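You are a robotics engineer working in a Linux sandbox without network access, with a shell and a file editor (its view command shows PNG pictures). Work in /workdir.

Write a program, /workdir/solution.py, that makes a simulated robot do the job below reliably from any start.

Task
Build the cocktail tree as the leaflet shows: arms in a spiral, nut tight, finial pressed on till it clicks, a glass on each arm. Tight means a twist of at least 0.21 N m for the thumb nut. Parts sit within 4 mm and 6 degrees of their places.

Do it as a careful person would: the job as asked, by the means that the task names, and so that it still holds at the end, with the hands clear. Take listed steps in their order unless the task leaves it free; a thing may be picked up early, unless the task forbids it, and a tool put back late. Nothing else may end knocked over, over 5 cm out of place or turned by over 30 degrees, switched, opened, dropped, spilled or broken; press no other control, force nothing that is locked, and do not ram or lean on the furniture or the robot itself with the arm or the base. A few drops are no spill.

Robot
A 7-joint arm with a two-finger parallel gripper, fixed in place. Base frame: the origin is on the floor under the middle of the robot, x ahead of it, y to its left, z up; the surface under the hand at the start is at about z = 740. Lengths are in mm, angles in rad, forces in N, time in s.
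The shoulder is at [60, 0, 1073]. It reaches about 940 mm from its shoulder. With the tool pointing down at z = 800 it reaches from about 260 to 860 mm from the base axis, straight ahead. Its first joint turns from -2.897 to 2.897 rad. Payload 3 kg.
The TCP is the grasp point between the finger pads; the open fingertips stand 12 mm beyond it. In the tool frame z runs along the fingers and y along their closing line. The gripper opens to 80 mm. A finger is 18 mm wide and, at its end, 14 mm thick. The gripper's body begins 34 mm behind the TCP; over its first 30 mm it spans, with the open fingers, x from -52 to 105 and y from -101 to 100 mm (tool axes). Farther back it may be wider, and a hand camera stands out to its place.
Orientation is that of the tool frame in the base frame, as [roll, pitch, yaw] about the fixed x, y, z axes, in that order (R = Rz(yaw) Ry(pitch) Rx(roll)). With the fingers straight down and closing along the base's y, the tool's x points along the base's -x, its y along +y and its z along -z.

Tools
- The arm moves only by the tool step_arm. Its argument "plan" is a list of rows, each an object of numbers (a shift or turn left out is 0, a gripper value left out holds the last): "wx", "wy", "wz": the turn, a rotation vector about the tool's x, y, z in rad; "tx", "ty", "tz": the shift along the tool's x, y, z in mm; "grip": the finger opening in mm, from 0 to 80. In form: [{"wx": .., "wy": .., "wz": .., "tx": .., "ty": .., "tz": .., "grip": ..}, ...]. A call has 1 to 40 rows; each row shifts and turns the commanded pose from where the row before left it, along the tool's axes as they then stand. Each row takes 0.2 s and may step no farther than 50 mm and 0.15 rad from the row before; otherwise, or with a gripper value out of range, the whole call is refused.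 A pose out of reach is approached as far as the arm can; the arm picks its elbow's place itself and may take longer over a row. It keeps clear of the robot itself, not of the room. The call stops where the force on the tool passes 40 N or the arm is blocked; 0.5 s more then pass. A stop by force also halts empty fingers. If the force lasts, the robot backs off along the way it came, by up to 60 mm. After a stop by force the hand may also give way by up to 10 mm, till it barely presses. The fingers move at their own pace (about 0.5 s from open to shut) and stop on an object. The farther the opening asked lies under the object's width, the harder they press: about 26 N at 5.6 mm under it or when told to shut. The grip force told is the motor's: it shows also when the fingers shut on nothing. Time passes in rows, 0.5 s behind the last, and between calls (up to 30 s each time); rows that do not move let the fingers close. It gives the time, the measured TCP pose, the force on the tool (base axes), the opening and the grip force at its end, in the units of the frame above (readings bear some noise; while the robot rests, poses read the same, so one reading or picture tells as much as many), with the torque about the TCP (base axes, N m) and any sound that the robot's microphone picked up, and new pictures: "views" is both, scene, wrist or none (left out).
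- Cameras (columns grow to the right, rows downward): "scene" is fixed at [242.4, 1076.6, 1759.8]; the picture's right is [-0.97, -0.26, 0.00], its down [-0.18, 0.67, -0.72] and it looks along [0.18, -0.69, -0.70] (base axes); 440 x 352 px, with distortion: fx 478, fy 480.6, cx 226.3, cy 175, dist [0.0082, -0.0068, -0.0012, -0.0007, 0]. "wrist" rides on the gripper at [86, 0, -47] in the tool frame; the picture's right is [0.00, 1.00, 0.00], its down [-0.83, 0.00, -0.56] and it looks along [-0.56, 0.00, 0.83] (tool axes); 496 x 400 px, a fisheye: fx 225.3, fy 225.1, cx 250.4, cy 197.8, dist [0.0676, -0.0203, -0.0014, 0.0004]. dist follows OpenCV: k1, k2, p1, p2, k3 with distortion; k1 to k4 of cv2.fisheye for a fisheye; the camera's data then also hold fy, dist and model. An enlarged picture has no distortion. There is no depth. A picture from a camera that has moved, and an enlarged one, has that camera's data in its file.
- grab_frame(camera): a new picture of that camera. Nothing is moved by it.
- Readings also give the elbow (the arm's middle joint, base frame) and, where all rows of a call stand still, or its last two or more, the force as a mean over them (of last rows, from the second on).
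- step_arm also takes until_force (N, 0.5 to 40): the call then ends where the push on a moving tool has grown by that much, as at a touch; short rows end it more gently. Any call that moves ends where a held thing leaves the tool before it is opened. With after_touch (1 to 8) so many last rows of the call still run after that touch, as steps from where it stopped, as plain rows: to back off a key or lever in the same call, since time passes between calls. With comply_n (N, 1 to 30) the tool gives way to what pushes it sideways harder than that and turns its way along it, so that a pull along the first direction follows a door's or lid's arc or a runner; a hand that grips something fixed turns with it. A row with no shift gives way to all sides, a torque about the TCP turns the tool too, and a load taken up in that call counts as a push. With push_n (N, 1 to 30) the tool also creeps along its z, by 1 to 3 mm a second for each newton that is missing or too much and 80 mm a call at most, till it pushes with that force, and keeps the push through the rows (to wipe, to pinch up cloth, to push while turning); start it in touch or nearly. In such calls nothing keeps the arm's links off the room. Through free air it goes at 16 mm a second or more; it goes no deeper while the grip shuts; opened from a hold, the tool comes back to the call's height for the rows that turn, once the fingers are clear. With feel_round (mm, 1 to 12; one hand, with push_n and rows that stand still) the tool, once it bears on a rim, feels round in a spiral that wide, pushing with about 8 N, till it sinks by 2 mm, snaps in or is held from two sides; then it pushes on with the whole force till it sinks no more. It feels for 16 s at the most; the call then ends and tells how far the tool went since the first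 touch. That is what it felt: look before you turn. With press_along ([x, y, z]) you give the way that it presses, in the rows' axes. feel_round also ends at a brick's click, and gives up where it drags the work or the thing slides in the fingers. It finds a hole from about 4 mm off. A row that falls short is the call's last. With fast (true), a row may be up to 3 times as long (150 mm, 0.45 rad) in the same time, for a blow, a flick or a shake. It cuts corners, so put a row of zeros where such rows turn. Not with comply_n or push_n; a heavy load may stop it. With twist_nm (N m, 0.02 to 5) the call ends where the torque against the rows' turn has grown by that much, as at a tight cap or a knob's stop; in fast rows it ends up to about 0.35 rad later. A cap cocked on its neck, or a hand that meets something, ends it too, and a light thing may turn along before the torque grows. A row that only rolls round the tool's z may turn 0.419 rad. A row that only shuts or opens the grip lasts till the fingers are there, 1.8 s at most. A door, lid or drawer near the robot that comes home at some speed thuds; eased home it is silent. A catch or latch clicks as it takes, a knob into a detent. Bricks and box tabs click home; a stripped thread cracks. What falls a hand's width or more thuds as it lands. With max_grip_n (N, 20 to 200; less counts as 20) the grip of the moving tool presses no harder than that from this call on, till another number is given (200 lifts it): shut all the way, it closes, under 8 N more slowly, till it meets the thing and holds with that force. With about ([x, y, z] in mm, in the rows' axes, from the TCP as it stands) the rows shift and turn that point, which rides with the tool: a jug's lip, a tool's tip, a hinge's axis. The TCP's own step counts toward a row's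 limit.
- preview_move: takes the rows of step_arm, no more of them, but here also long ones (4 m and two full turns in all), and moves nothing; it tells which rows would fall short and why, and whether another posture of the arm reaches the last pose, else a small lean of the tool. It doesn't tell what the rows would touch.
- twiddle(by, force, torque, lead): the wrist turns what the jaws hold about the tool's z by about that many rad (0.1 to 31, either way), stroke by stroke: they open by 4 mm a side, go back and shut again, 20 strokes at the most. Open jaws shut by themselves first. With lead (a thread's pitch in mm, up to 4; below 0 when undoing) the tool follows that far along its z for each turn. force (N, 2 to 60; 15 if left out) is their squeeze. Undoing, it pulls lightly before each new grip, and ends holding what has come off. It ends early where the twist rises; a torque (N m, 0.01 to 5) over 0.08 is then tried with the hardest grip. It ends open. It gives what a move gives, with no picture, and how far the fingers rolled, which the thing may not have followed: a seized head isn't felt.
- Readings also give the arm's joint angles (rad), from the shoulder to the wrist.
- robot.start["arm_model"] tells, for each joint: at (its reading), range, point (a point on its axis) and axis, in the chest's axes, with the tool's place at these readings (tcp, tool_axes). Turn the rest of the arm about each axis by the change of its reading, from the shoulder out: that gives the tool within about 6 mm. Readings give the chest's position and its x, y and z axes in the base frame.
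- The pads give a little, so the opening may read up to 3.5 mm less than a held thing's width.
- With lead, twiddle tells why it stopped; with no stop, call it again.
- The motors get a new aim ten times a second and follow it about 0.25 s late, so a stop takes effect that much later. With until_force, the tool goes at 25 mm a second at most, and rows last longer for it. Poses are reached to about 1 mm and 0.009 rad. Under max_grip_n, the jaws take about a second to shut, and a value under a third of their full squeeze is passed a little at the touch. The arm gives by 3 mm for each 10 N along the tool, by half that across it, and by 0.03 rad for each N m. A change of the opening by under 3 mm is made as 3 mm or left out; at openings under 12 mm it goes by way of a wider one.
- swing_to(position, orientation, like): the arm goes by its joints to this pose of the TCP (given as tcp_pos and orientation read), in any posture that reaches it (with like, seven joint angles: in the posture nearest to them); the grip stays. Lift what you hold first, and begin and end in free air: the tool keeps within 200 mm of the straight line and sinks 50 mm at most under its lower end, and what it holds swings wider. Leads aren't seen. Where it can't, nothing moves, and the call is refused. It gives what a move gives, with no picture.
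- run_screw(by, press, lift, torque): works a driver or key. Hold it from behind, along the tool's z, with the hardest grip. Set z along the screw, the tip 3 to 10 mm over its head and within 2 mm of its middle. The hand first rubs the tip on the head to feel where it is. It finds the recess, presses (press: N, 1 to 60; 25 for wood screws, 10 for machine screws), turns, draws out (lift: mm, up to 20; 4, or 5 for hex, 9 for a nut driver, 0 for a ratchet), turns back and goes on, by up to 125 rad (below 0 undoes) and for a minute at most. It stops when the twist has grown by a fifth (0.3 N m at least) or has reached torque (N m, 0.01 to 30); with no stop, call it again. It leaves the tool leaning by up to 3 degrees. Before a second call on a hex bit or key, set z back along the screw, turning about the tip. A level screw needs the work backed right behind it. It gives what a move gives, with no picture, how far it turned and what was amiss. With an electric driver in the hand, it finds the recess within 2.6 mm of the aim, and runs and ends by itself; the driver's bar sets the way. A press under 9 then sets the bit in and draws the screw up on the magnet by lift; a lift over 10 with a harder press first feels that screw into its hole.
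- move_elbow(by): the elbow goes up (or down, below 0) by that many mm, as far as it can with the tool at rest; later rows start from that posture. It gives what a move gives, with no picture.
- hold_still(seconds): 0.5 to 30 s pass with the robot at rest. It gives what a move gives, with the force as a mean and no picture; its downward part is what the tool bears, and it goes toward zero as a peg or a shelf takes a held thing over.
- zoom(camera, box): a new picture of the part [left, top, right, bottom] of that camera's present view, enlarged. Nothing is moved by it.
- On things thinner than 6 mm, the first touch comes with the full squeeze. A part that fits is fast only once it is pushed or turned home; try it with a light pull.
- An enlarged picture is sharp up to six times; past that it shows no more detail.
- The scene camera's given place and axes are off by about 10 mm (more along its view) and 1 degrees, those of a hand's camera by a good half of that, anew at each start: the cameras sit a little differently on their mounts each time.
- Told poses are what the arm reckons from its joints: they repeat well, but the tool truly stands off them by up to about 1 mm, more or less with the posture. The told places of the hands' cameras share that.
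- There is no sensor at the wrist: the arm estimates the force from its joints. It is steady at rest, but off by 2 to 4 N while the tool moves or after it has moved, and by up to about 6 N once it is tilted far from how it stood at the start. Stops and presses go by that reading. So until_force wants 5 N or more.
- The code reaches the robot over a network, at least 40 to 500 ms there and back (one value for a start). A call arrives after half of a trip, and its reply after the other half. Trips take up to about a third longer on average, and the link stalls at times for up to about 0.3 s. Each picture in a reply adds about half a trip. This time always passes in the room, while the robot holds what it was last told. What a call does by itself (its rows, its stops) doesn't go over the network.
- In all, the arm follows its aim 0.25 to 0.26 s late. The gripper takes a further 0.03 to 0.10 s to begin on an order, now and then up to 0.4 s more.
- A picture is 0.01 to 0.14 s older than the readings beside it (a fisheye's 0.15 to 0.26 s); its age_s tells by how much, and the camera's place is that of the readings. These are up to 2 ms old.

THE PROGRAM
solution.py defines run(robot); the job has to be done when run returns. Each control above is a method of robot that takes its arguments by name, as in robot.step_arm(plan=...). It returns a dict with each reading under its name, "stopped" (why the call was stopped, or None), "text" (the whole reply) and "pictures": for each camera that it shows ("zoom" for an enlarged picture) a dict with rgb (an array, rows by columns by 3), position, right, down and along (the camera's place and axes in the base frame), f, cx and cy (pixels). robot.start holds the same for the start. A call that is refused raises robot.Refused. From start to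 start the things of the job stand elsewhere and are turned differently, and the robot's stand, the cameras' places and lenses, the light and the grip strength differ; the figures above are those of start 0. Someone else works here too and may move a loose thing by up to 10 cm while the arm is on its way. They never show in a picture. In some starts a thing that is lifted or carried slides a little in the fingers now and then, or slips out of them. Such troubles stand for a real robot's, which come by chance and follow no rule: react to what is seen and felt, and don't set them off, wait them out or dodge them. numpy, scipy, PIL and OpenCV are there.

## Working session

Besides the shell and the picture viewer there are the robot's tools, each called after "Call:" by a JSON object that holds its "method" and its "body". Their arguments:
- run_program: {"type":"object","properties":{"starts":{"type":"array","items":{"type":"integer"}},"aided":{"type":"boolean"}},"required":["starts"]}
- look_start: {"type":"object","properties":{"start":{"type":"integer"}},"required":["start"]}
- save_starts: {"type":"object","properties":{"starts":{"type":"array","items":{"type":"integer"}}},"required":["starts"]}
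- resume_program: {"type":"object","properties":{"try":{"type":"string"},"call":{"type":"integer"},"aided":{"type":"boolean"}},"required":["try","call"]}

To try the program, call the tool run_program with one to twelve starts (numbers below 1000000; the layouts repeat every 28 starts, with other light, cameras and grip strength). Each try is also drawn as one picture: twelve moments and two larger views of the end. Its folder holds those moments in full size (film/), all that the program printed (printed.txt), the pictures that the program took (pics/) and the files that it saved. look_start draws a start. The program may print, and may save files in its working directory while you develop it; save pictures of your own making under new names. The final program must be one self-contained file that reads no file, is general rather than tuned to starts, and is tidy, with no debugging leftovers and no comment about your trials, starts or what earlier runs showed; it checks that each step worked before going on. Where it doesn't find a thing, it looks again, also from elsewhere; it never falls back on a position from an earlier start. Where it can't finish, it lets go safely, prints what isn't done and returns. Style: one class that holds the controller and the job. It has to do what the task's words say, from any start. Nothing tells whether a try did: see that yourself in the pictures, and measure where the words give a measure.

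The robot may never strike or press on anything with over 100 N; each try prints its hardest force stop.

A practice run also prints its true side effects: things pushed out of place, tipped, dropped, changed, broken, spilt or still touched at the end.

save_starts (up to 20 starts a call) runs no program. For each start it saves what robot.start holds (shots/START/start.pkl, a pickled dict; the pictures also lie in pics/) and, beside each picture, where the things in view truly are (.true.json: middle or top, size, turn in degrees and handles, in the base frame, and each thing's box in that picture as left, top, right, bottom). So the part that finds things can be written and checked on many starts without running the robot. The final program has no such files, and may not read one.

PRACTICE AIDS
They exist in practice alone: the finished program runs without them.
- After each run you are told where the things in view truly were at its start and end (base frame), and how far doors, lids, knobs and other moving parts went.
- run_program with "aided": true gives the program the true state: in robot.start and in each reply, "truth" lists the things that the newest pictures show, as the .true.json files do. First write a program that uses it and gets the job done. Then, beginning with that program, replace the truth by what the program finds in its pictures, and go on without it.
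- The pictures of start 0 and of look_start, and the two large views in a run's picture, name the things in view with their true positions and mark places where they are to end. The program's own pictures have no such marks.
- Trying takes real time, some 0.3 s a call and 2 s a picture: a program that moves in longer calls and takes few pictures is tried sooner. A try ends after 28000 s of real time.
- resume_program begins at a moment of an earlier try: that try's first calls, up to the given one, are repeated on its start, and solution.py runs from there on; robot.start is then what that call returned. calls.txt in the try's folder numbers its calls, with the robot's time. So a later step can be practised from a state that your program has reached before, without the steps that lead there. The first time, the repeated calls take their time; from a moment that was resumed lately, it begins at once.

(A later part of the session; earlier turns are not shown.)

```bash
cd /workdir && cat src/b_fit.py
```

```text
# ---------------------------------------------------------------- outlines
# An outline gives the edges of a part that an eye sees, as rows of a point and
# the edge's direction there. All is in the part's frame: z up from its foot.

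def ring(radius, z, x=0.0, count=48):
    angle = np.arange(count) * 2 * PI / count
    return np.hstack([radius * heading(angle) + [x, 0, z], heading(angle + PI / 2)])


def line(a, b, count):
    a, b = np.array(a, float), np.array(b, float)
    points = a + (b - a) * ((np.arange(count) + 0.5) / count)[:, None]
    return np.hstack([points, np.tile((b - a) / np.linalg.norm(b - a), (count, 1))])


def polygon(radius, z, sides, first, count):
    corners = radius * heading(first + np.arange(sides + 1) * 2 * PI / sides) + z * UP
    return np.vstack([line(a, b, count) for a, b in zip(corners, corners[1:])])


def facing(edges, eye):
    """For the points of a ring or polygon, whether the wall there faces the eye."""
    return np.sum(np.cross(edges[:, 3:], UP) * (eye - edges[:, :3]), axis=1) > 0


def flanks(profile, eye, count, x=0.0):
    """The two side silhouettes of a turned shape, given as (radius, z) pairs."""
    eye = eye - [x, 0, 0]
    edges = [np.zeros((0, 6))]
    for (r0, z0), (r1, z1) in zip(profile, profile[1:]):
        cosine = (r0 + (r1 - r0) / (z1 - z0) * (eye[2] - z0)) / max(np.hypot(eye[0], eye[1]), 1e-6)
        if abs(cosine) < 0.95:
            for side in (-1, 1):
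                out = heading(bearing(eye) + side * np.arccos(cosine))
                edges.append(line(r0 * out + [x, 0, z0], r1 * out + [x, 0, z1], count))
    return np.vstack(edges)


def drum(radius, height, eye, x=0.0, count=40):
    """The outer edges, a little rounded, of an upright cylinder."""
    top, bottom = ring(radius, height - 0.25, x, count), ring(radius, 0.25, x, count)
    return np.vstack([top[facing(top, eye) | (eye[2] > height)], bottom[facing(bottom, eye) | (eye[2] < 0)],
                      flanks([(radius, 0), (radius, height)], eye, 4, x)])


def foot_outline(eye):
    rim = ring(FOOT_RADIUS, FOOT_EDGE, count=90)
    return rim[~facing(rim, eye)]


def stud_outline(eye, bare=22.0):
    shoulder = ring(STUD_RADIUS, STUD_TOP - 2.5, count=24)
    steep = eye[2] - STUD_TOP > 2.5 * np.hypot(eye[0], eye[1])
    return np.vstack([ring(STUD_RADIUS - 1, STUD_TOP, count=20), shoulder[~facing(shoulder, eye) & steep],
                      flanks([(STUD_RADIUS, STUD_TOP - bare), (STUD_RADIUS, STUD_TOP - 2.5)], eye, 12)])


def pole_outline(eye):
    """The stud and, about it, the top of the pole's hexagon."""
    edges = polygon(POLE_FLATS / np.sqrt(3), HEX_TOP, 6, PI / 6, 8)
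    stud = np.linspace(STUD_FOOT, STUD_TOP - 2.5, 15)[:, None, None] * UP
    sight = eye - edges[:, :3]
    crossing = edges[:, :3] + sight * ((stud[..., 2] - HEX_TOP) / sight[:, 2])[..., None]
    return np.vstack([stud_outline(eye), edges[(apart(crossing, stud) > STUD_RADIUS + 0.15).all(0)]])


def arm_outline(eye):
    ends = np.vstack([drum(HUB_RADIUS, ARM_HEIGHT, eye, count=28), drum(CUP_RADIUS, ARM_HEIGHT, eye, ARM_SPAN, 52)])
    at_bar = (np.abs(ends[:, 1]) < BAR_HALF + 1) & (ends[:, 0] > 0) & (ends[:, 0] < ARM_SPAN)
    bar = [(-BAR_HALF, ARM_HEIGHT), (BAR_HALF, ARM_HEIGHT)] + [(np.sign(eye[1]) * BAR_HALF, 0)] * int(abs(eye[1]) > 20)
    return np.vstack([ends[~at_bar], ring(CUP_BORE, ARM_HEIGHT - 0.25, ARM_SPAN, 36),
                      polygon(HUB_FLATS / np.sqrt(3), ARM_HEIGHT, 6, PI / 6, 4),
                      *[line((HUB_RADIUS + 1, y, z), (ARM_SPAN - CUP_RADIUS - 1, y, z), 10) for y, z in bar]])


def cup_outline(eye):
    return np.vstack([drum(CUP_RADIUS, ARM_HEIGHT, eye), ring(CUP_BORE, ARM_HEIGHT - 0.25)])


def spacer_outline(eye):
    bores = [ring(SPACER_BORE, SPACER_HEIGHT - 0.3, count=20)] * int(eye[2] > 2 * SPACER_HEIGHT)
    return np.vstack([drum(SPACER_RADIUS, SPACER_HEIGHT, eye), *bores])


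def nut_outline(eye):
    top, bottom = (polygon(NUT_RADIUS, z, 12, 0.0, 4) for z in (NUT_HEIGHT, NUT_BOSS))
    return np.vstack([top, bottom[facing(bottom, eye)], ring(NUT_BORE, NUT_HEIGHT, count=20)])


def glass_outline(eye):
    """The far side of a glass shows only to an eye that looks in at its mouth."""
    rim, base = ring(GLASS_RADIUS, GLASS_HEIGHT), ring(GLASS_BASE, 1.0, count=30)
    inside = eye[2] - GLASS_HEIGHT > 0.2 * np.hypot(eye[0], eye[1])
    near = facing(ring(*GLASS_BAND[0]), eye)
    far = ~facing(ring(GLASS_BASE, GLASS_BAND[0][1]), eye) & inside
    return np.vstack([rim[near | inside], ring(GLASS_BORE, GLASS_HEIGHT)[near & inside], base[facing(base, eye)],
                      *[ring(*edge)[near | far] for edge in GLASS_BAND],
                      flanks([(GLASS_BASE, 0), (GLASS_RADIUS, GLASS_HEIGHT)], eye, 10 if inside else 16)])


def ball_outline(eye):
    near = BALL_RADIUS / np.linalg.norm(eye)
    across = np.linalg.svd(eye[None])[2][1:]
    circle = ring(BALL_RADIUS * np.sqrt(1 - near ** 2), 0)
    return np.hstack([circle[:, :2] @ across + eye * near ** 2, circle[:, 3:5] @ across])


def finial_outline(eye):
    """The finial's frame has its origin in the ball's middle, and the neck below it."""
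    ball = ball_outline(eye)
    end = ring(NECK_RADIUS, -NECK_END, count=32)
    neck = np.vstack([end[facing(end, eye) | (eye[2] < -NECK_END)],
                      flanks([(NECK_RADIUS, -NECK_END), (NECK_RADIUS, -NECK_TOP)], eye, 7)])
    sight = neck[:, :3] - eye
    length = np.linalg.norm(sight, axis=1)
    in_line = np.linalg.norm(np.cross(sight, eye), axis=1) < (BALL_RADIUS + 0.3) * length
    hidden = in_line & (length > np.linalg.norm(eye))
    return np.vstack([ball[ball[:, 2] > 2 - NECK_TOP], neck[~hidden]])


OUTLINES = {"arm": arm_outline, "spacer": spacer_outline, "nut": nut_outline,
            "finial": finial_outline, "glass": glass_outline}


# ------------------------------------------------------------ edge fitting

def posed(origin, axes, change):
    """A pose shifted along and turned about its own axes by six numbers, or by rows of six."""
    change = np.asarray(change, float)
    return origin + change[..., :3] @ axes.T, axes @ turn(change[..., 3:])


def mounted(view, mount):
    """The view with the camera off its told place by the six numbers of mount."""
    eye, axes = posed(*view.told, mount)
    return Record(**{**vars(view), "eye": eye, "axes": axes})


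def seen_edges(view, outline, origin, axes):
    edges = outline((view.eye - origin) @ axes)
    return edges[~behind_hand(view, origin + edges[:, :3] @ axes.T, 0.0)]


def edge_pixels(view, edges, origin, axes):
    """Pixels and normals in the picture of edges at a pose, or at a stack of poses."""
    axes = np.swapaxes(axes, -1, -2)
    points = origin[..., None, :] + edges[:, :3] @ axes
    pixels = project(view, points)
    along = project(view, points + 0.1 * edges[:, 3:] @ axes) - pixels
    along /= np.linalg.norm(along, axis=-1, keepdims=True) + 1e-9
    return pixels, along[..., ::-1] * [1, -1]


def pixels_per_mm(view, point):
    return np.linalg.norm(np.diff(project(view, np.array([point, point + view.axes[:, 0]])), axis=0))


def edge_scores(view, edges, origins, axes, blur):
    """How well the edges lie on contrast at each of many poses, from 0 to 1."""
    sigma = max(1.0, blur * pixels_per_mm(view, origins[0] + axes[0] @ edges[:, :3].mean(0)))
    tone = cv2.GaussianBlur(view.tone, (0, 0), sigma)
    pixels, normals = edge_pixels(view, edges, origins, axes)
    steps = [sample(cv2.Sobel(tone, cv2.CV_32F, *order) * (sigma / 3), pixels) for order in ((1, 0), (0, 1))]
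    across = np.linalg.norm(steps[0] * normals[..., :1] + steps[1] * normals[..., 1:], axis=-1)
    along = np.linalg.norm(steps[0] * normals[..., 1:] - steps[1] * normals[..., :1], axis=-1)
    return np.nan_to_num((across - along).clip(0) / (across + 0.8)).mean(-1)


def nearest_contrast(view, pixels, normals, reach):
    """Along each normal, the offset in pixels and the strength of the likeliest edge."""
    steps = np.arange(-np.ceil(reach) - 2, np.ceil(reach) + 3)
    tone = sample(view.tone, pixels[:, None] + steps[:, None] * normals[:, None])
    slope = np.nan_to_num(np.linalg.norm(tone[:, 2:] - tone[:, :-2], axis=-1))
    left, middle, right = slope[:, :-2], slope[:, 1:-1], slope[:, 2:]
    merit = np.sqrt(middle) * ((middle >= left) & (middle > right)) * np.exp(-0.5 * (steps[2:-2] / reach) ** 2)
    rows, best = np.arange(len(pixels)), merit.argmax(1)
    left, middle, right = left[rows, best], middle[rows, best], right[rows, best]
    shift = 0.5 * (right - left) / np.maximum(2 * middle - left - right, 1e-6)
    return steps[2:-2][best] + shift.clip(-0.5, 0.5), middle * (merit[rows, best] > 0)


def fit_edges(scene, start, spread, reaches):
    """Fits numbers so that outlines lie on edges in pictures.

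    scene(numbers) lists (view, outline, origin, axes). The numbers are expected within
    spread of 0, and edges are sought within each of the reaches in turn. Gives the
    numbers and, for each item of the scene, the share of its outline that was found.
    """
    numbers, spread = np.array(start, float), np.array(spread, float)
    for reach in reaches:
        items = scene(numbers)
        nudged = [scene(numbers + 1e-3 * row) for row in np.diag(spread)]
        slopes, misses, weights, scales = [], [], [], []
        for i, (view, outline, origin, axes) in enumerate(items):
            edges = seen_edges(view, outline, origin, axes)
            if len(edges) < 4:
                return numbers, np.zeros(len(items))
            scale = pixels_per_mm(view, origin + axes @ edges[:, :3].mean(0))
            pixels, normals = edge_pixels(view, edges, origin, axes)
            offset, strength = nearest_contrast(view, pixels, normals, max(reach * scale, 2.0))
            moved = [project(n[i][0], n[i][2] + edges[:, :3] @ n[i][3].T) - pixels for n in nudged]
            slopes.append(np.column_stack([np.sum(m * normals, axis=1) for m in moved]) * 1e3 / scale)
            misses.append(offset / scale)
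            weights.append(strength ** 2 / (strength ** 2 + 0.09))
            scales.append(np.full(len(edges), max(reach / 3, 0.6 / scale)))
        bounds = np.cumsum([len(m) for m in misses])[:-1]
        slopes, misses, weights, scales = map(np.concatenate, (slopes, misses, weights, scales))
        step = np.zeros(len(numbers))
        for width in (3, 2, 1, 1):
            weight = weights / (1 + ((misses - slopes @ step) / (width * scales)) ** 2) / (3 * scales) ** 2
            normal = slopes.T @ (slopes * weight[:, None]) + np.eye(len(numbers))
            step = np.linalg.solve(normal, slopes.T @ (weight * misses) - numbers / spread)
        numbers = numbers + step * spread
    found = weights * (np.abs(misses - slopes @ step) < 2 * scales)
    return numbers, np.array([part.mean() for part in np.split(found, bounds)])


def locate(views, outline, origin, axes, ranges, step=1.0, lever=25.0):
    """Finds a part near a pose: a grid search, then a fit.

    ranges tells how far the part may be shifted along and turned about its own axes; those
    below a step are only fitted. Gives its origin, its axes and the share of edges found.
    """
    ranges = np.array(ranges, float)
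    counts = np.floor(ranges / np.repeat([step, step / lever], 3)).astype(int)
    grid = np.stack(np.meshgrid(*[np.linspace(-r, r, 2 * n + 1) if n else [0.0]
                                  for r, n in zip(ranges, counts)], indexing="ij"), axis=-1).reshape(-1, 6)
    scores = np.zeros(len(grid))
    for view in views:
        edges = seen_edges(view, outline, origin, axes)
        if len(edges) < 4:
            return Record(origin=origin, axes=axes, share=0.0)
        scores += edge_scores(view, edges, *posed(origin, axes, grid), 0.5 * step)
    fits = []
    for _ in range(3):
        start = grid[scores.argmax()]
        change, shares = fit_edges(lambda c: [(v, outline, *posed(origin, axes, c)) for v in views], start,
                                   np.maximum(ranges, 1e-5), [1.2 * step, 0.8 * step, 0.6, 0.45, 0.45])
        fits.append((shares.mean(), change))
        scores[np.abs((grid - start) * np.repeat([1, lever], 3)).max(1) < 1.6 * step] = -1
        if scores.max() <= 0:
            break
    share, change = max(fits, key=lambda fit: fit[0])
    origin, axes = posed(origin, axes, change)
    return Record(origin=origin, axes=axes, share=share)


def lying_frame(kind, place, angle):
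    """The origin and axes of a part that lies on its side with its foot towards an angle."""
    lying = LYING[kind]
    axes = turn(angle * UP) @ turn([0, -lying.tip, 0])
    return place + lying.height * UP - lying.along * axes[:, 2], axes


def frame_of(part):
    """The origin and axes of a part's outline."""
    if part.tipped or part.kind == "finial":
        return lying_frame(part.kind, part.place, part.angle)
    return part.place, turn(part.angle * UP)


def locate_lying(view, kind, place, slack):
    """Fits a part on its side, turned any way, within slack of a place."""
    step, lying = max(1.0, slack / 7), LYING[kind]
    origins = []
    for angle in ALL_ROUND:
        origin, axes = lying_frame(kind, place, angle)
        shifts = np.mgrid[-slack:slack + 0.1:step, -slack:slack + 0.1:step, :1].reshape(3, -1).T
        edges = seen_edges(view, OUTLINES[kind], origin, axes)
        if len(edges) >= 4:
            scores = edge_scores(view, edges, origin + shifts, np.tile(axes, (len(shifts), 1, 1)), 0.5 * step)
            origins.append((scores.max(), origin + shifts[scores.argmax()], axes))
    ranges = [0.4, step, step, 0.2, 0.04, 0]
    fits = [locate([view], OUTLINES[kind], origin, axes, ranges, 1.0, 18 + lying.along)
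            for _, origin, axes in sorted(origins, key=lambda item: -item[0])[:8]]
    fit = max(fits, key=lambda fit: fit.share, default=Record(origin=place, axes=LEVEL, share=0.0))
    return Record(place=at_height(fit.origin + lying.along * fit.axes[:, 2], TABLE), angle=bearing(-fit.axes[:, 2]),
                  tipped=kind != "finial", share=fit.share)


def locate_part(view, part):
    """Fits the outline of a loose part near its known place, upright or on its side."""
    if part.kind == "finial":
        ball = locate([view], ball_outline, frame_of(part)[0], LEVEL, [12, 12, 0.5, 0, 0, 0], 1.5)
        return locate_lying(view, "finial", at_height(ball.origin, TABLE), 0.0)
    spin, lever = {"arm": (0.12, 60), "nut": (0.27, 15)}.get(part.kind, (0, 25))
    fit = locate([view], OUTLINES[part.kind], part.place, turn(part.angle * UP), [10, 10, 0.5, 0, 0, spin], 1.6, lever)
    upright = Record(place=at_height(fit.origin, TABLE), angle=bearing(fit.axes[:, 0]), tipped=False, share=fit.share)
    if part.kind not in LYING or (fit.share > 0.68 and not part.tipped):
        return upright
    lying = locate_lying(view, part.kind, part.place, BULK[part.kind][0])
    return lying if lying.share > upright.share + 0.05 * (not part.tipped) else upright


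def fit_mount(views, foot):
    """The camera's offset on its mount and the foot's place, from pictures of the bare foot.

    Also gives how many of the pictures agree with both.
    """
    sightings = []
    for view in views:
        rim = locate([view], foot_outline, foot, LEVEL, [28, 28, 16, 0, 0, 0], 4.0)
        if rim.share > 0.5:
            stud = locate([view], stud_outline, rim.origin, LEVEL, [5, 5, 3, 0, 0, 0])
            points = np.array([rim.origin + FOOT_EDGE * UP, stud.origin + STUD_TOP * UP])
            sightings.append((view, (points - view.eye) @ view.axes))

    def misses(numbers):
        place, rows = at_height(numbers[6:], TABLE), []
        for view, (rim, stud) in sightings:
            eye, axes = posed(*view.told, numbers[:6])
            to_stud = np.cross(axes @ stud, place + STUD_TOP * UP - eye) / np.linalg.norm(stud)
            rows.append(np.r_[eye + axes @ rim - place - FOOT_EDGE * UP, 1.5 * to_stud] / 0.7)
        return np.reshape(rows, (-1, 6))

    spread = np.repeat([10.0, 0.01], 3)
    numbers = least_squares(lambda n: np.r_[misses(n).ravel(), n[:6] / spread], np.r_[np.zeros(6), foot[:2]],
                            loss="soft_l1", x_scale=np.r_[spread, 10, 10]).x
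    return numbers[:6], at_height(numbers[6:], TABLE), int(np.sum(np.abs(misses(numbers)).max(1, initial=0) < 3))
```

```bash
cd /workdir && sed -n 1,420p src/e_ctl.py
```

```text
class CocktailTree:
    """The controller and the job. A setback raises RuntimeError, and the step is tried anew."""

    def __init__(self, robot):
        self.robot = robot
        self.reply = robot.start
        self.lens = robot.start["pictures"]["wrist"]
        self.tint = table_tint(self.lens["rgb"])
        self.mount = np.zeros(6)
        self.foot = self.room = None
        self.first_angle = 0.0
        self.parts, self.doubted, self.balked, self.built = [], [], [], []
        self.held = None
        self.at_tree = self.clicked = self.fell_short = False
        joints = self.reply["joint angles"]
        self.yaw = joints[0] + joints[2] - joints[6]
        self.adopt_pose()

    # ---------------------------------------------------------------- motion

    @property
    def tcp(self):
        return np.array(self.reply["tcp_pos"], float)

    @property
    def gap(self):
        return self.reply["finger_gap"]

    def call(self, control, **arguments):
        self.reply = getattr(self.robot, control)(**arguments)
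        self.clicked |= any(note.startswith("heard") and ("snap" in note or "click" in note)
                            for note in self.reply["text"].splitlines())
        return self.reply

    def adopt_pose(self):
        """Takes the measured pose for the commanded one, as the arm does after a stop."""
        self.aim, self.axes = self.tcp, read_axes(self.reply)
        self.yaw += wrap(bearing(self.axes[:, 1]) - PI / 2 - self.yaw)
        self.tilt = np.arctan2(self.axes[:, 2] @ heading(self.yaw), -self.axes[2, 2])

    def rows_through(self, poses, step):
        """Rows that lead through (position, yaw, tilt) poses; the aim goes to the last."""
        rows = []
        for pose in poses:
            start = np.r_[self.aim, self.yaw, self.tilt]
            way = np.r_[pose] - start
            count = int(max(1, np.ceil(np.linalg.norm(way[:3]) / step), np.ceil(np.hypot(*way[3:]) / 0.13)))
            for i in range(1, count + 1):
                *position, self.yaw, self.tilt = start + way * i / count
                axes = hand_axes(self.yaw, self.tilt)
                shift = (position - self.aim) @ self.axes
                spin = Rotation.from_matrix(self.axes.T @ axes).as_rotvec()
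                rows.append(dict(zip(("tx", "ty", "tz", "wx", "wy", "wz"), map(float, (*shift, *spin)))))
                self.aim, self.axes = np.array(position), axes
        return rows

    def follow(self, poses, step=45.0, grip=None, **options):
        """Moves through the poses and tells whether the hand got to the last."""
        rows = self.rows_through(poses, step)
        if grip is not None:
            rows[0]["grip"] = float(grip)
        for first in range(0, len(rows), 40):
            reply = self.call("step_arm", plan=rows[first:first + 40], **options)
            self.fell_short = "out of reach" in reply["text"]
            if reply["stopped"] or self.fell_short:
                self.adopt_pose()
                return False
        return True

    def move(self, position, yaw=None, tilt=None, **options):
        pose = position, self.yaw if yaw is None else yaw, self.tilt if tilt is None else tilt
        return self.follow([pose], **options)

    def rise(self, height, **options):
        return self.move(self.aim + height * UP, **options)

    def lower_to(self, z, force=8.0):
        """Goes straight down to a height; tells whether it got there without a touch."""
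        return self.move(at_height(self.aim, z), step=5.0, until_force=force)

    def settle(self, position, yaw, tilt, point=np.zeros(3)):
        """Eases the hand to a pose close by, and works off the arm's own error at a point of the tool frame."""
        goal = position + hand_axes(yaw, tilt) @ point
        free = self.move(position, yaw, tilt, **({"until_force": 12} if position[2] < self.aim[2] - 8 else {}))
        for _ in range(2):
            miss = goal - self.tcp - read_axes(self.reply) @ point
            if free and np.linalg.norm(miss[:2]) > 0.55:
                free = self.move(self.aim + 0.7 * miss.clip(-2, 2))
        self.check_hold()
        if not free:
            raise RuntimeError("the hand met something at the tree")

        self.call("step_arm", plan=[{"grip": float(opening)}])

    def load(self):
        """The held part as balls in the tool frame."""
        points = self.held.origin + rims_of(self.held.kind) @ self.held.axes.T
        return np.column_stack([points, np.zeros(len(points))])

    def body_at(self, position, yaw, tilt, opening, swivel=0.3, loaded=False):
        """The balls of the hand, its load and the forearm at a pose, and the reach to spare."""
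        axes = hand_axes(yaw, tilt)
        limbs, spans = zip(*[forearm(position, axes, angle) for angle in (0, -swivel, swivel)])
        carried = [HAND, fingers(opening)] + ([self.load()] if loaded and self.held is not None else [])
        reach = min(STRETCHED - spans[0], apart(position - WRIST_BACK * axes[:, 2], SHOULDER) - FOLDED)
        return np.vstack([placed(np.vstack(carried), position, axes), *limbs]), reach

    def clearance(self, position, yaw, tilt, opening, columns):
        """How far the robot at a pose is from the columns, the room and the ends of its reach."""
        balls, reach = self.body_at(position, yaw, tilt, opening)
        twist = abs(yaw - bearing(position - SHOULDER) - PI / 4)
        return min(column_gaps(columns, balls).min(), room_gaps(self.room, balls).min() - 6, reach,
                   12 + 30 * max(0.0, 2.9 - twist), 18 + 40 * wrist_bend(position, hand_axes(yaw, tilt)))

    def travel(self, position, yaw, tilt, grip=None):
        """Goes to a pose in an arc about the robot, away from the walls and over all that stands in the way."""
        self.raise_elbow()
        columns = self.obstacles()
        opening = max(self.gap, grip or 0)
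        ends = np.array([[apart(p, SHOULDER), bearing(p - SHOULDER), p[2], *angles]
                         for p, *angles in ((self.aim, self.yaw, self.tilt), (position, yaw, tilt))])
        swing = np.hypot(yaw - self.yaw, tilt - self.tilt)
        count = int(np.ceil(max(apart(self.aim, position) / 36, swing / 0.125, 1)))
        poses = []
        for i, (radius, azimuth, z, *angles) in enumerate(np.linspace(*ends, count + 1)):
            point = at_height(SHOULDER + radius * heading(azimuth), z)
            for _ in range(30):
                balls, reach = self.body_at(point, *angles, opening, 0.6, True)
                if i in (0, count) or (room_gaps(self.room, balls).min() > 25 and reach > 0):
                    break
                inward = at_height(SHOULDER + 400 * heading(bearing(self.foot - SHOULDER)), z) - point
                point = point + 8 * unit(inward)
            poses.append((point + max(0.0, clear_lift(columns, balls)) * UP, *angles))
        heights = ndimage.maximum_filter1d([pose[0][2] for pose in poses], 3)
        poses = [(at_height(point, z), *angles) for (point, *angles), z in zip(poses, heights)]
        arrived = self.follow(poses + [(position, yaw, tilt)], grip=grip)
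        self.check_hold()
        if not arrived:
            raise RuntimeError("the arm was stopped on its way")
        self.raise_elbow()

    def raise_elbow(self):
        """Brings the elbow back over the line to the hand if it has wandered aside."""
        if abs((self.reply["elbow"] - SHOULDER) @ heading(bearing(self.aim - SHOULDER) + PI / 2)) > 120:
            self.call("move_elbow", by=200)
            self.adopt_pose()
        if np.linalg.norm(self.aim - self.tcp) > 2.0:
            self.adopt_pose()

    def unwind(self, stuck=False):
        """Undoes a twist of the upper arm or the wrist, high above the table."""
        joints = self.reply["joint angles"]
        if abs(joints[2]) < 0.8 and abs(joints[4]) < 2.0 and not stuck:
            return
        azimuth = bearing(self.aim - SHOULDER)
        position = at_height(SHOULDER + np.clip(apart(self.aim, SHOULDER), 420, 520) * heading(azimuth), TABLE + 310)
        yaw = np.clip(self.yaw, azimuth - 1.5, azimuth + 3.0)
        try:
            self.travel(position, yaw, 0.0)
        except RuntimeError:
            if not self.fell_short or self.aim[2] < TABLE + 150:
                raise
        orientation = Rotation.from_matrix(hand_axes(yaw, 0.0)).as_euler("xyz")
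        try:
            self.call("swing_to", position=position.tolist(), orientation=orientation.tolist(),
                      like=np.array([azimuth, 0.0, 0.0, 2.3, 0.0, 0.9, azimuth - yaw]).tolist())
        except self.robot.Refused:
            return
        self.yaw = yaw
        self.adopt_pose()
        self.check_hold()

    # ---------------------------------------------------------------- seeing

    def view_of(self, picture):
        told = np.array(picture["position"], float), picture_axes(picture)
        tool = told[1] @ CAMERA_AXES.T
        rgb = picture["rgb"].astype(np.float32)
        view = Record(told=told, tool=tool, tcp=told[0] - tool @ CAMERA_PLACE, gap=self.gap, rgb=rgb,
                      tone=cv2.GaussianBlur(np.sqrt(rgb), (0, 0), 0.8),
                      focus=np.array([picture["f"], picture.get("fy", picture["f"])]),
                      centre=np.array([picture["cx"], picture["cy"]]),
                      dist=picture["dist"] if picture.get("model") == "fisheye" else None)
        return mounted(view, self.mount)

    def look(self):
        return self.view_of(self.robot.grab_frame(camera="wrist")["pictures"]["wrist"])

    def look_closely(self, *balls):
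        """An enlarged picture that holds the balls, each a centre and a radius."""
        tool = read_axes(self.reply)
        lens = self.view_of(self.lens)
        lens.eye, lens.axes = posed(self.tcp + tool @ CAMERA_PLACE, tool @ CAMERA_AXES, self.mount)
        rim = np.vstack([lens.axes.T[:2], -lens.axes.T[:2]])
        pixels = project(lens, np.vstack([centre + radius * rim for centre, radius in balls]))
        size = np.array(lens.rgb.shape[1::-1])
        middle = (pixels.min(0) + pixels.max(0)) / 2
        half = np.clip(np.ptp(pixels, axis=0) / 2, 38, 150)
        middle = np.clip(middle, half, size - half)
        box = [int(edge) for edge in (*(middle - half), *(middle + half))]
        return self.view_of(self.robot.zoom(camera="wrist", box=box)["pictures"]["zoom"])

    def look_at_part(self, kind, origin, axes, slack):
        """An enlarged picture of a part at a pose, with some room about it."""
        radius, height = BULK[kind]
        if kind == "arm":
            return self.look_closely((origin + axes @ [0, 0, 6], HUB_RADIUS + slack),
                                     (origin + axes @ [ARM_SPAN, 0, 6], CUP_RADIUS + slack))
        middle = origin + (kind != "finial") * height / 2 * axes[:, 2]
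        return self.look_closely((middle, np.hypot(radius, height / 2) + slack))

    def bring_camera(self, point, back, z, yaw, tilt):
        """Takes the camera to a level distance behind a point, with the TCP at a height."""
        eye = hand_axes(yaw, tilt) @ posed(CAMERA_PLACE, CAMERA_AXES, self.mount)[0]
        self.travel(at_height(point - back * heading(yaw) - eye, z), yaw, tilt)

    def take_stock(self):
        view = self.look()
        to_do = [kind for kind, _ in STEPS[len(self.built):]]
        upright = sum(not part.tipped for part in self.loose("glass"))
        glass_lost = set(to_do) == {"glass"} and upright < len(to_do)
        self.parts = spot_parts(view, self.tint, self.tree(self.built), self.parts, glass_lost)
        return view

    # -------------------------------------------------- the tree and the table

    def seat(self, kind, tier):
        """Where a part belongs on the tree."""
        angle = self.first_angle + tier * 2 * PI / TIERS
        place = self.foot + (COLLAR_TOP + tier * (ARM_HEIGHT + SPACER_HEIGHT)) * UP
        shift = {"arm": 0 * UP, "spacer": ARM_HEIGHT * UP, "nut": ARM_HEIGHT * UP,
                 "finial": (TABLE + FINIAL_HOME - BALL_RADIUS - place[2]) * UP,
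                 "glass": ARM_SPAN * heading(angle) + CUP_FLOOR * UP}[kind]
        return new_part(kind, place + shift, angle)

    def tree(self, steps):
        """The columns of the tree with these steps done."""
        x, y, _ = self.foot
        return np.vstack([[x, y, FOOT_RADIUS, TABLE + FOOT_EDGE + 6], [x, y, HUB_RADIUS, TABLE + STUD_TOP],
                          *[columns_of(self.seat(*step)) for step in steps]])

    def obstacles(self, besides=None):
        return np.vstack([self.tree(self.built), *[columns_of(part) for part in self.parts if part is not besides]])

    def find_foot(self):
        """Spots the tree's foot, from further places if need be."""
        foot = spot_foot(self.view_of(self.lens), self.tint)
        self.move(at_height(self.aim, max(self.aim[2], TABLE + 310)))
        for azimuth in (0.0, 0.4, -0.4, 0.0):
            if foot is None:
                self.move(at_height(SHOULDER + 400 * heading(azimuth), TABLE + 340), azimuth, -0.2)
                foot = spot_foot(self.look(), self.tint)
        if foot is None:
            raise RuntimeError("the tree's foot is not in sight")
        self.foot = foot
        self.room = Record(origin=foot, axes=turn(bearing(foot - SHOULDER) * UP), low=[-200, -320], high=[200, 320],
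                           walls=[], leaflet=None)
        self.unwind()

    def calibrate(self):
        """Finds how the camera sits on its mount, and the foot's exact place, from all round the foot."""
        azimuth = bearing(self.foot - SHOULDER)
        views = []
        for spin, back, height in ((-1.7, 95, 270), (0, 12, 260), (0, 130, 320), (1.7, 95, 270), (2.6, 10, 260)):
            self.bring_camera(self.foot, back, TABLE + height, azimuth + spin, 0.0)
            views.append(self.look_closely((self.foot + 8 * UP, 90), (self.foot + 190 * UP, 30)))
        mount, foot, agreeing = fit_mount(views, self.foot)
        if agreeing < 4:
            self.foot = foot if agreeing > 1 else self.foot
            raise RuntimeError("the pictures of the foot do not agree")
        self.mount, self.foot = mount, foot

    def read_hexagon(self):
        """Lets the first arm point along that flat of the pole which best faces the robot."""
        home = bearing(SHOULDER - self.foot)
        self.bring_camera(self.foot, 0, TABLE + STUD_TOP + 70, self.yaw, -0.2)
        view = self.look_closely((self.foot + HEX_TOP * UP, 15))
        fit = locate([view], pole_outline, self.foot, LEVEL, [4, 4, 0.2, 0, 0, 0.55], 0.45, 7)
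        if fit.share < 0.62:
            self.bring_camera(self.foot, 0, self.aim[2], workable(self.yaw + 1.2, self.foot), -0.2)
            raise RuntimeError("the pole's flats are not to be seen")
        self.first_angle = home + wrap(bearing(fit.axes[:, 0]) - home, PI / 3)

    def refind_tree(self):
        """Finds the tree's place and turn anew, in case it has been moved."""
        self.bring_camera(self.foot, 40, TABLE + 310, workable(self.yaw + 0.8, self.foot), 0.0)
        view = self.look_closely((self.foot, 180))
        rim = locate([view], foot_outline, self.foot, LEVEL, [112, 112, 0.5, 0, 0, 0], 4.0)
        if rim.share > 0.5:
            self.foot = at_height(rim.origin, TABLE)
        arms = [self.seat(*step) for step in self.built if step[0] == "arm"]
        if not arms:
            return self.read_hexagon()
        fit = locate([view], arm_outline, *frame_of(arms[-1]), [3, 3, 3, 0, 0.05, 0.8], 2.0, 80)
        if fit.share > 0.45:
            self.first_angle += wrap(bearing(fit.axes[:, 0]) - arms[-1].angle)

    def look_out(self, along, across, yaw):
        """Takes stock from high above a place that is given in the table's frame."""
        room = self.room
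        point = room.origin + room.axes @ [along, np.clip(across, room.low[1] + 180, room.high[1] - 180), 0]
        point = SHOULDER + min(apart(point, SHOULDER), 680) * heading(bearing(point - SHOULDER))
        self.travel(at_height(point, TABLE + 310), bearing(room.axes[:, 0]) + yaw, -0.3, grip=80)
        return self.take_stock()

    def survey(self):
        """Charts the room and lists the loose parts."""
        views = []
        for lookout in LOOKOUTS:
            views.append(self.look_out(*lookout))
            if len(views) > 1:
                self.room = chart_room(views, self.tint, self.foot)
            counted = all(len(self.loose(kind)) >= sum(step[0] == kind for step in STEPS) for kind in GRIPS)
            if len(views) >= 4 and counted:
                break

    def loose(self, kind):
        """The loose parts of a kind, nearest the tree first; doubtful ones come last."""
        def doubts(part):
            return sum(other.kind == kind and apart(other.place, part.place) < 15 for other in self.doubted)

        parts = [part for part in self.parts if part.kind == kind and doubts(part) < 2]
        return sorted(parts, key=lambda part: (doubts(part) + part.tipped, apart(columns_of(part), self.foot).min()))

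    def search(self, kind):
        for lookout in LOOKOUTS:
            if not self.loose(kind):
                self.look_out(*lookout)
        if not self.loose(kind):
            self.doubted = []
            raise RuntimeError(f"no {kind} is in sight")

    # ---------------------------------------------------------- taking parts

    def best_grasp(self, part, columns, spare=False):
        """The clearest grasp that lets a part go on the tree; a spare grasp only serves to shift it."""
        grip, grasps = GRIPS[part.kind], []
        yaws, tilts = grip.yaws, SPARE_TILTS if spare else grip.tilts
        if (part.tipped or part.kind == "finial") and not part.exact:
            yaws, tilts = ALL_ROUND, SPARE_TILTS
        elif part.tipped:
            yaws, tilts = ([0, PI], tilts) if spare else ([PI], LYING[part.kind].tilts)
        elif spare:
            yaws = ALL_ROUND
        hook = spare and part.kind == "arm"
        opening = 0 if hook else grip.opening + 6 * (spare and part.kind == "finial")
        for tilt in tilts:
            for yaw in workable(part.angle + np.array(yaws), part.place):
                position = hook_place(cup_of(part), yaw, tilt) if hook else grip_place(part, yaw, tilt)
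                clearance = self.clearance(position, yaw, tilt, opening, columns)
                balks = sum(apart(other.position, position) < 15 and np.hypot(other.yaw - yaw, other.tilt - tilt) < 0.4
                            for other in self.balked)
                askew = part.kind == "finial" and part.exact and abs(np.sin(yaw - part.angle)) > 0.3
                merit = min(clearance, 22) + 100 * min(clearance - LEAST_CLEARANCE, 0)
                merit -= 20 * abs(tilt - tilts[0]) + 1.5 * abs(yaw - self.yaw) + 30 * balks + 15 * askew
                grasps.append(Record(position=position, yaw=yaw, tilt=tilt, opening=opening,
                                     clearance=clearance, spare=spare, merit=merit))
        return max(grasps, key=lambda grasp: grasp.merit)

    def plan_grasp(self, part):
        columns = self.obstacles(part)
        grasp = self.best_grasp(part, columns)
        if grasp.clearance >= LEAST_CLEARANCE:
            return grasp
        return max(grasp, self.best_grasp(part, columns, True), key=lambda option: option.clearance)

    def choose(self, kind):
        """The next part of a kind: the nearest that can be taken as it lies, if there is one."""
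        self.search(kind)
        for part in self.loose(kind):
            if self.best_grasp(part, self.obstacles(part)).clearance >= LEAST_CLEARANCE:
                return part
        return max(self.loose(kind), key=lambda part: min(self.plan_grasp(part).clearance, 15))

    def usable_grasp(self, part):
        grasp = self.plan_grasp(part)
        if grasp.clearance < 0:
            self.doubted.append(part)
            raise RuntimeError(f"the hand has no room to take the {part.kind}")
        return grasp

    def measure(self, part):
        """Corrects a loose part's record by a close look."""
        fit = locate_part(self.look_at_part(part.kind, *frame_of(part), 14 + 26 * part.tipped), part)
        if fit.share < LEAST_SHARE[part.kind]:
            self.doubted.append(part)
            raise RuntimeError(f"the {part.kind} is not where it seemed")
        vars(part).update(vars(new_part(part.kind, fit.place, fit.angle, tipped=fit.tipped, exact=True)))

    def reach_for(self, part):
        """Brings the hand over a part, looking on the way; gives the part as it now lies, and its grasp."""
        self.unwind()
        grasp = self.usable_grasp(part)
        self.travel(at_height(grasp.position, TABLE + 175), grasp.yaw, grasp.tilt, grip=grasp.opening)
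        self.take_stock()
        near = [other for other in self.parts if other.kind == part.kind and apart(other.place, part.place) < 125]
        if not near:
            raise RuntimeError(f"the {part.kind} is no longer there")
        part = min(near, key=lambda other: apart(other.place, part.place))
        grasp = self.usable_grasp(part)
        for looks_left in (3, 2, 1, 0):
            self.travel(grasp.position + 65 * UP, grasp.yaw, grasp.tilt, grip=grasp.opening)
            if looks_left:
                self.measure(part)
                grasp = self.usable_grasp(part)
            if np.hypot(grasp.yaw - self.yaw, grasp.tilt - self.tilt) < 0.35:
                break
        return part, grasp

    def descend(self, grasp):
        self.move(grasp.position + 45 * UP, grasp.yaw, grasp.tilt, grip=grasp.opening)
        self.lower_to(grasp.position[2] + 4)
        if self.aim[2] > grasp.position[2] + 4.5 or not self.move(self.aim + grasp.position - self.tcp, until_force=10):
            self.balked.append(grasp)
            raise RuntimeError("the fingers met something on their way down")

    def grab(self, part, grasp):
        self.descend(grasp)
        self.set_grip(0)
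```

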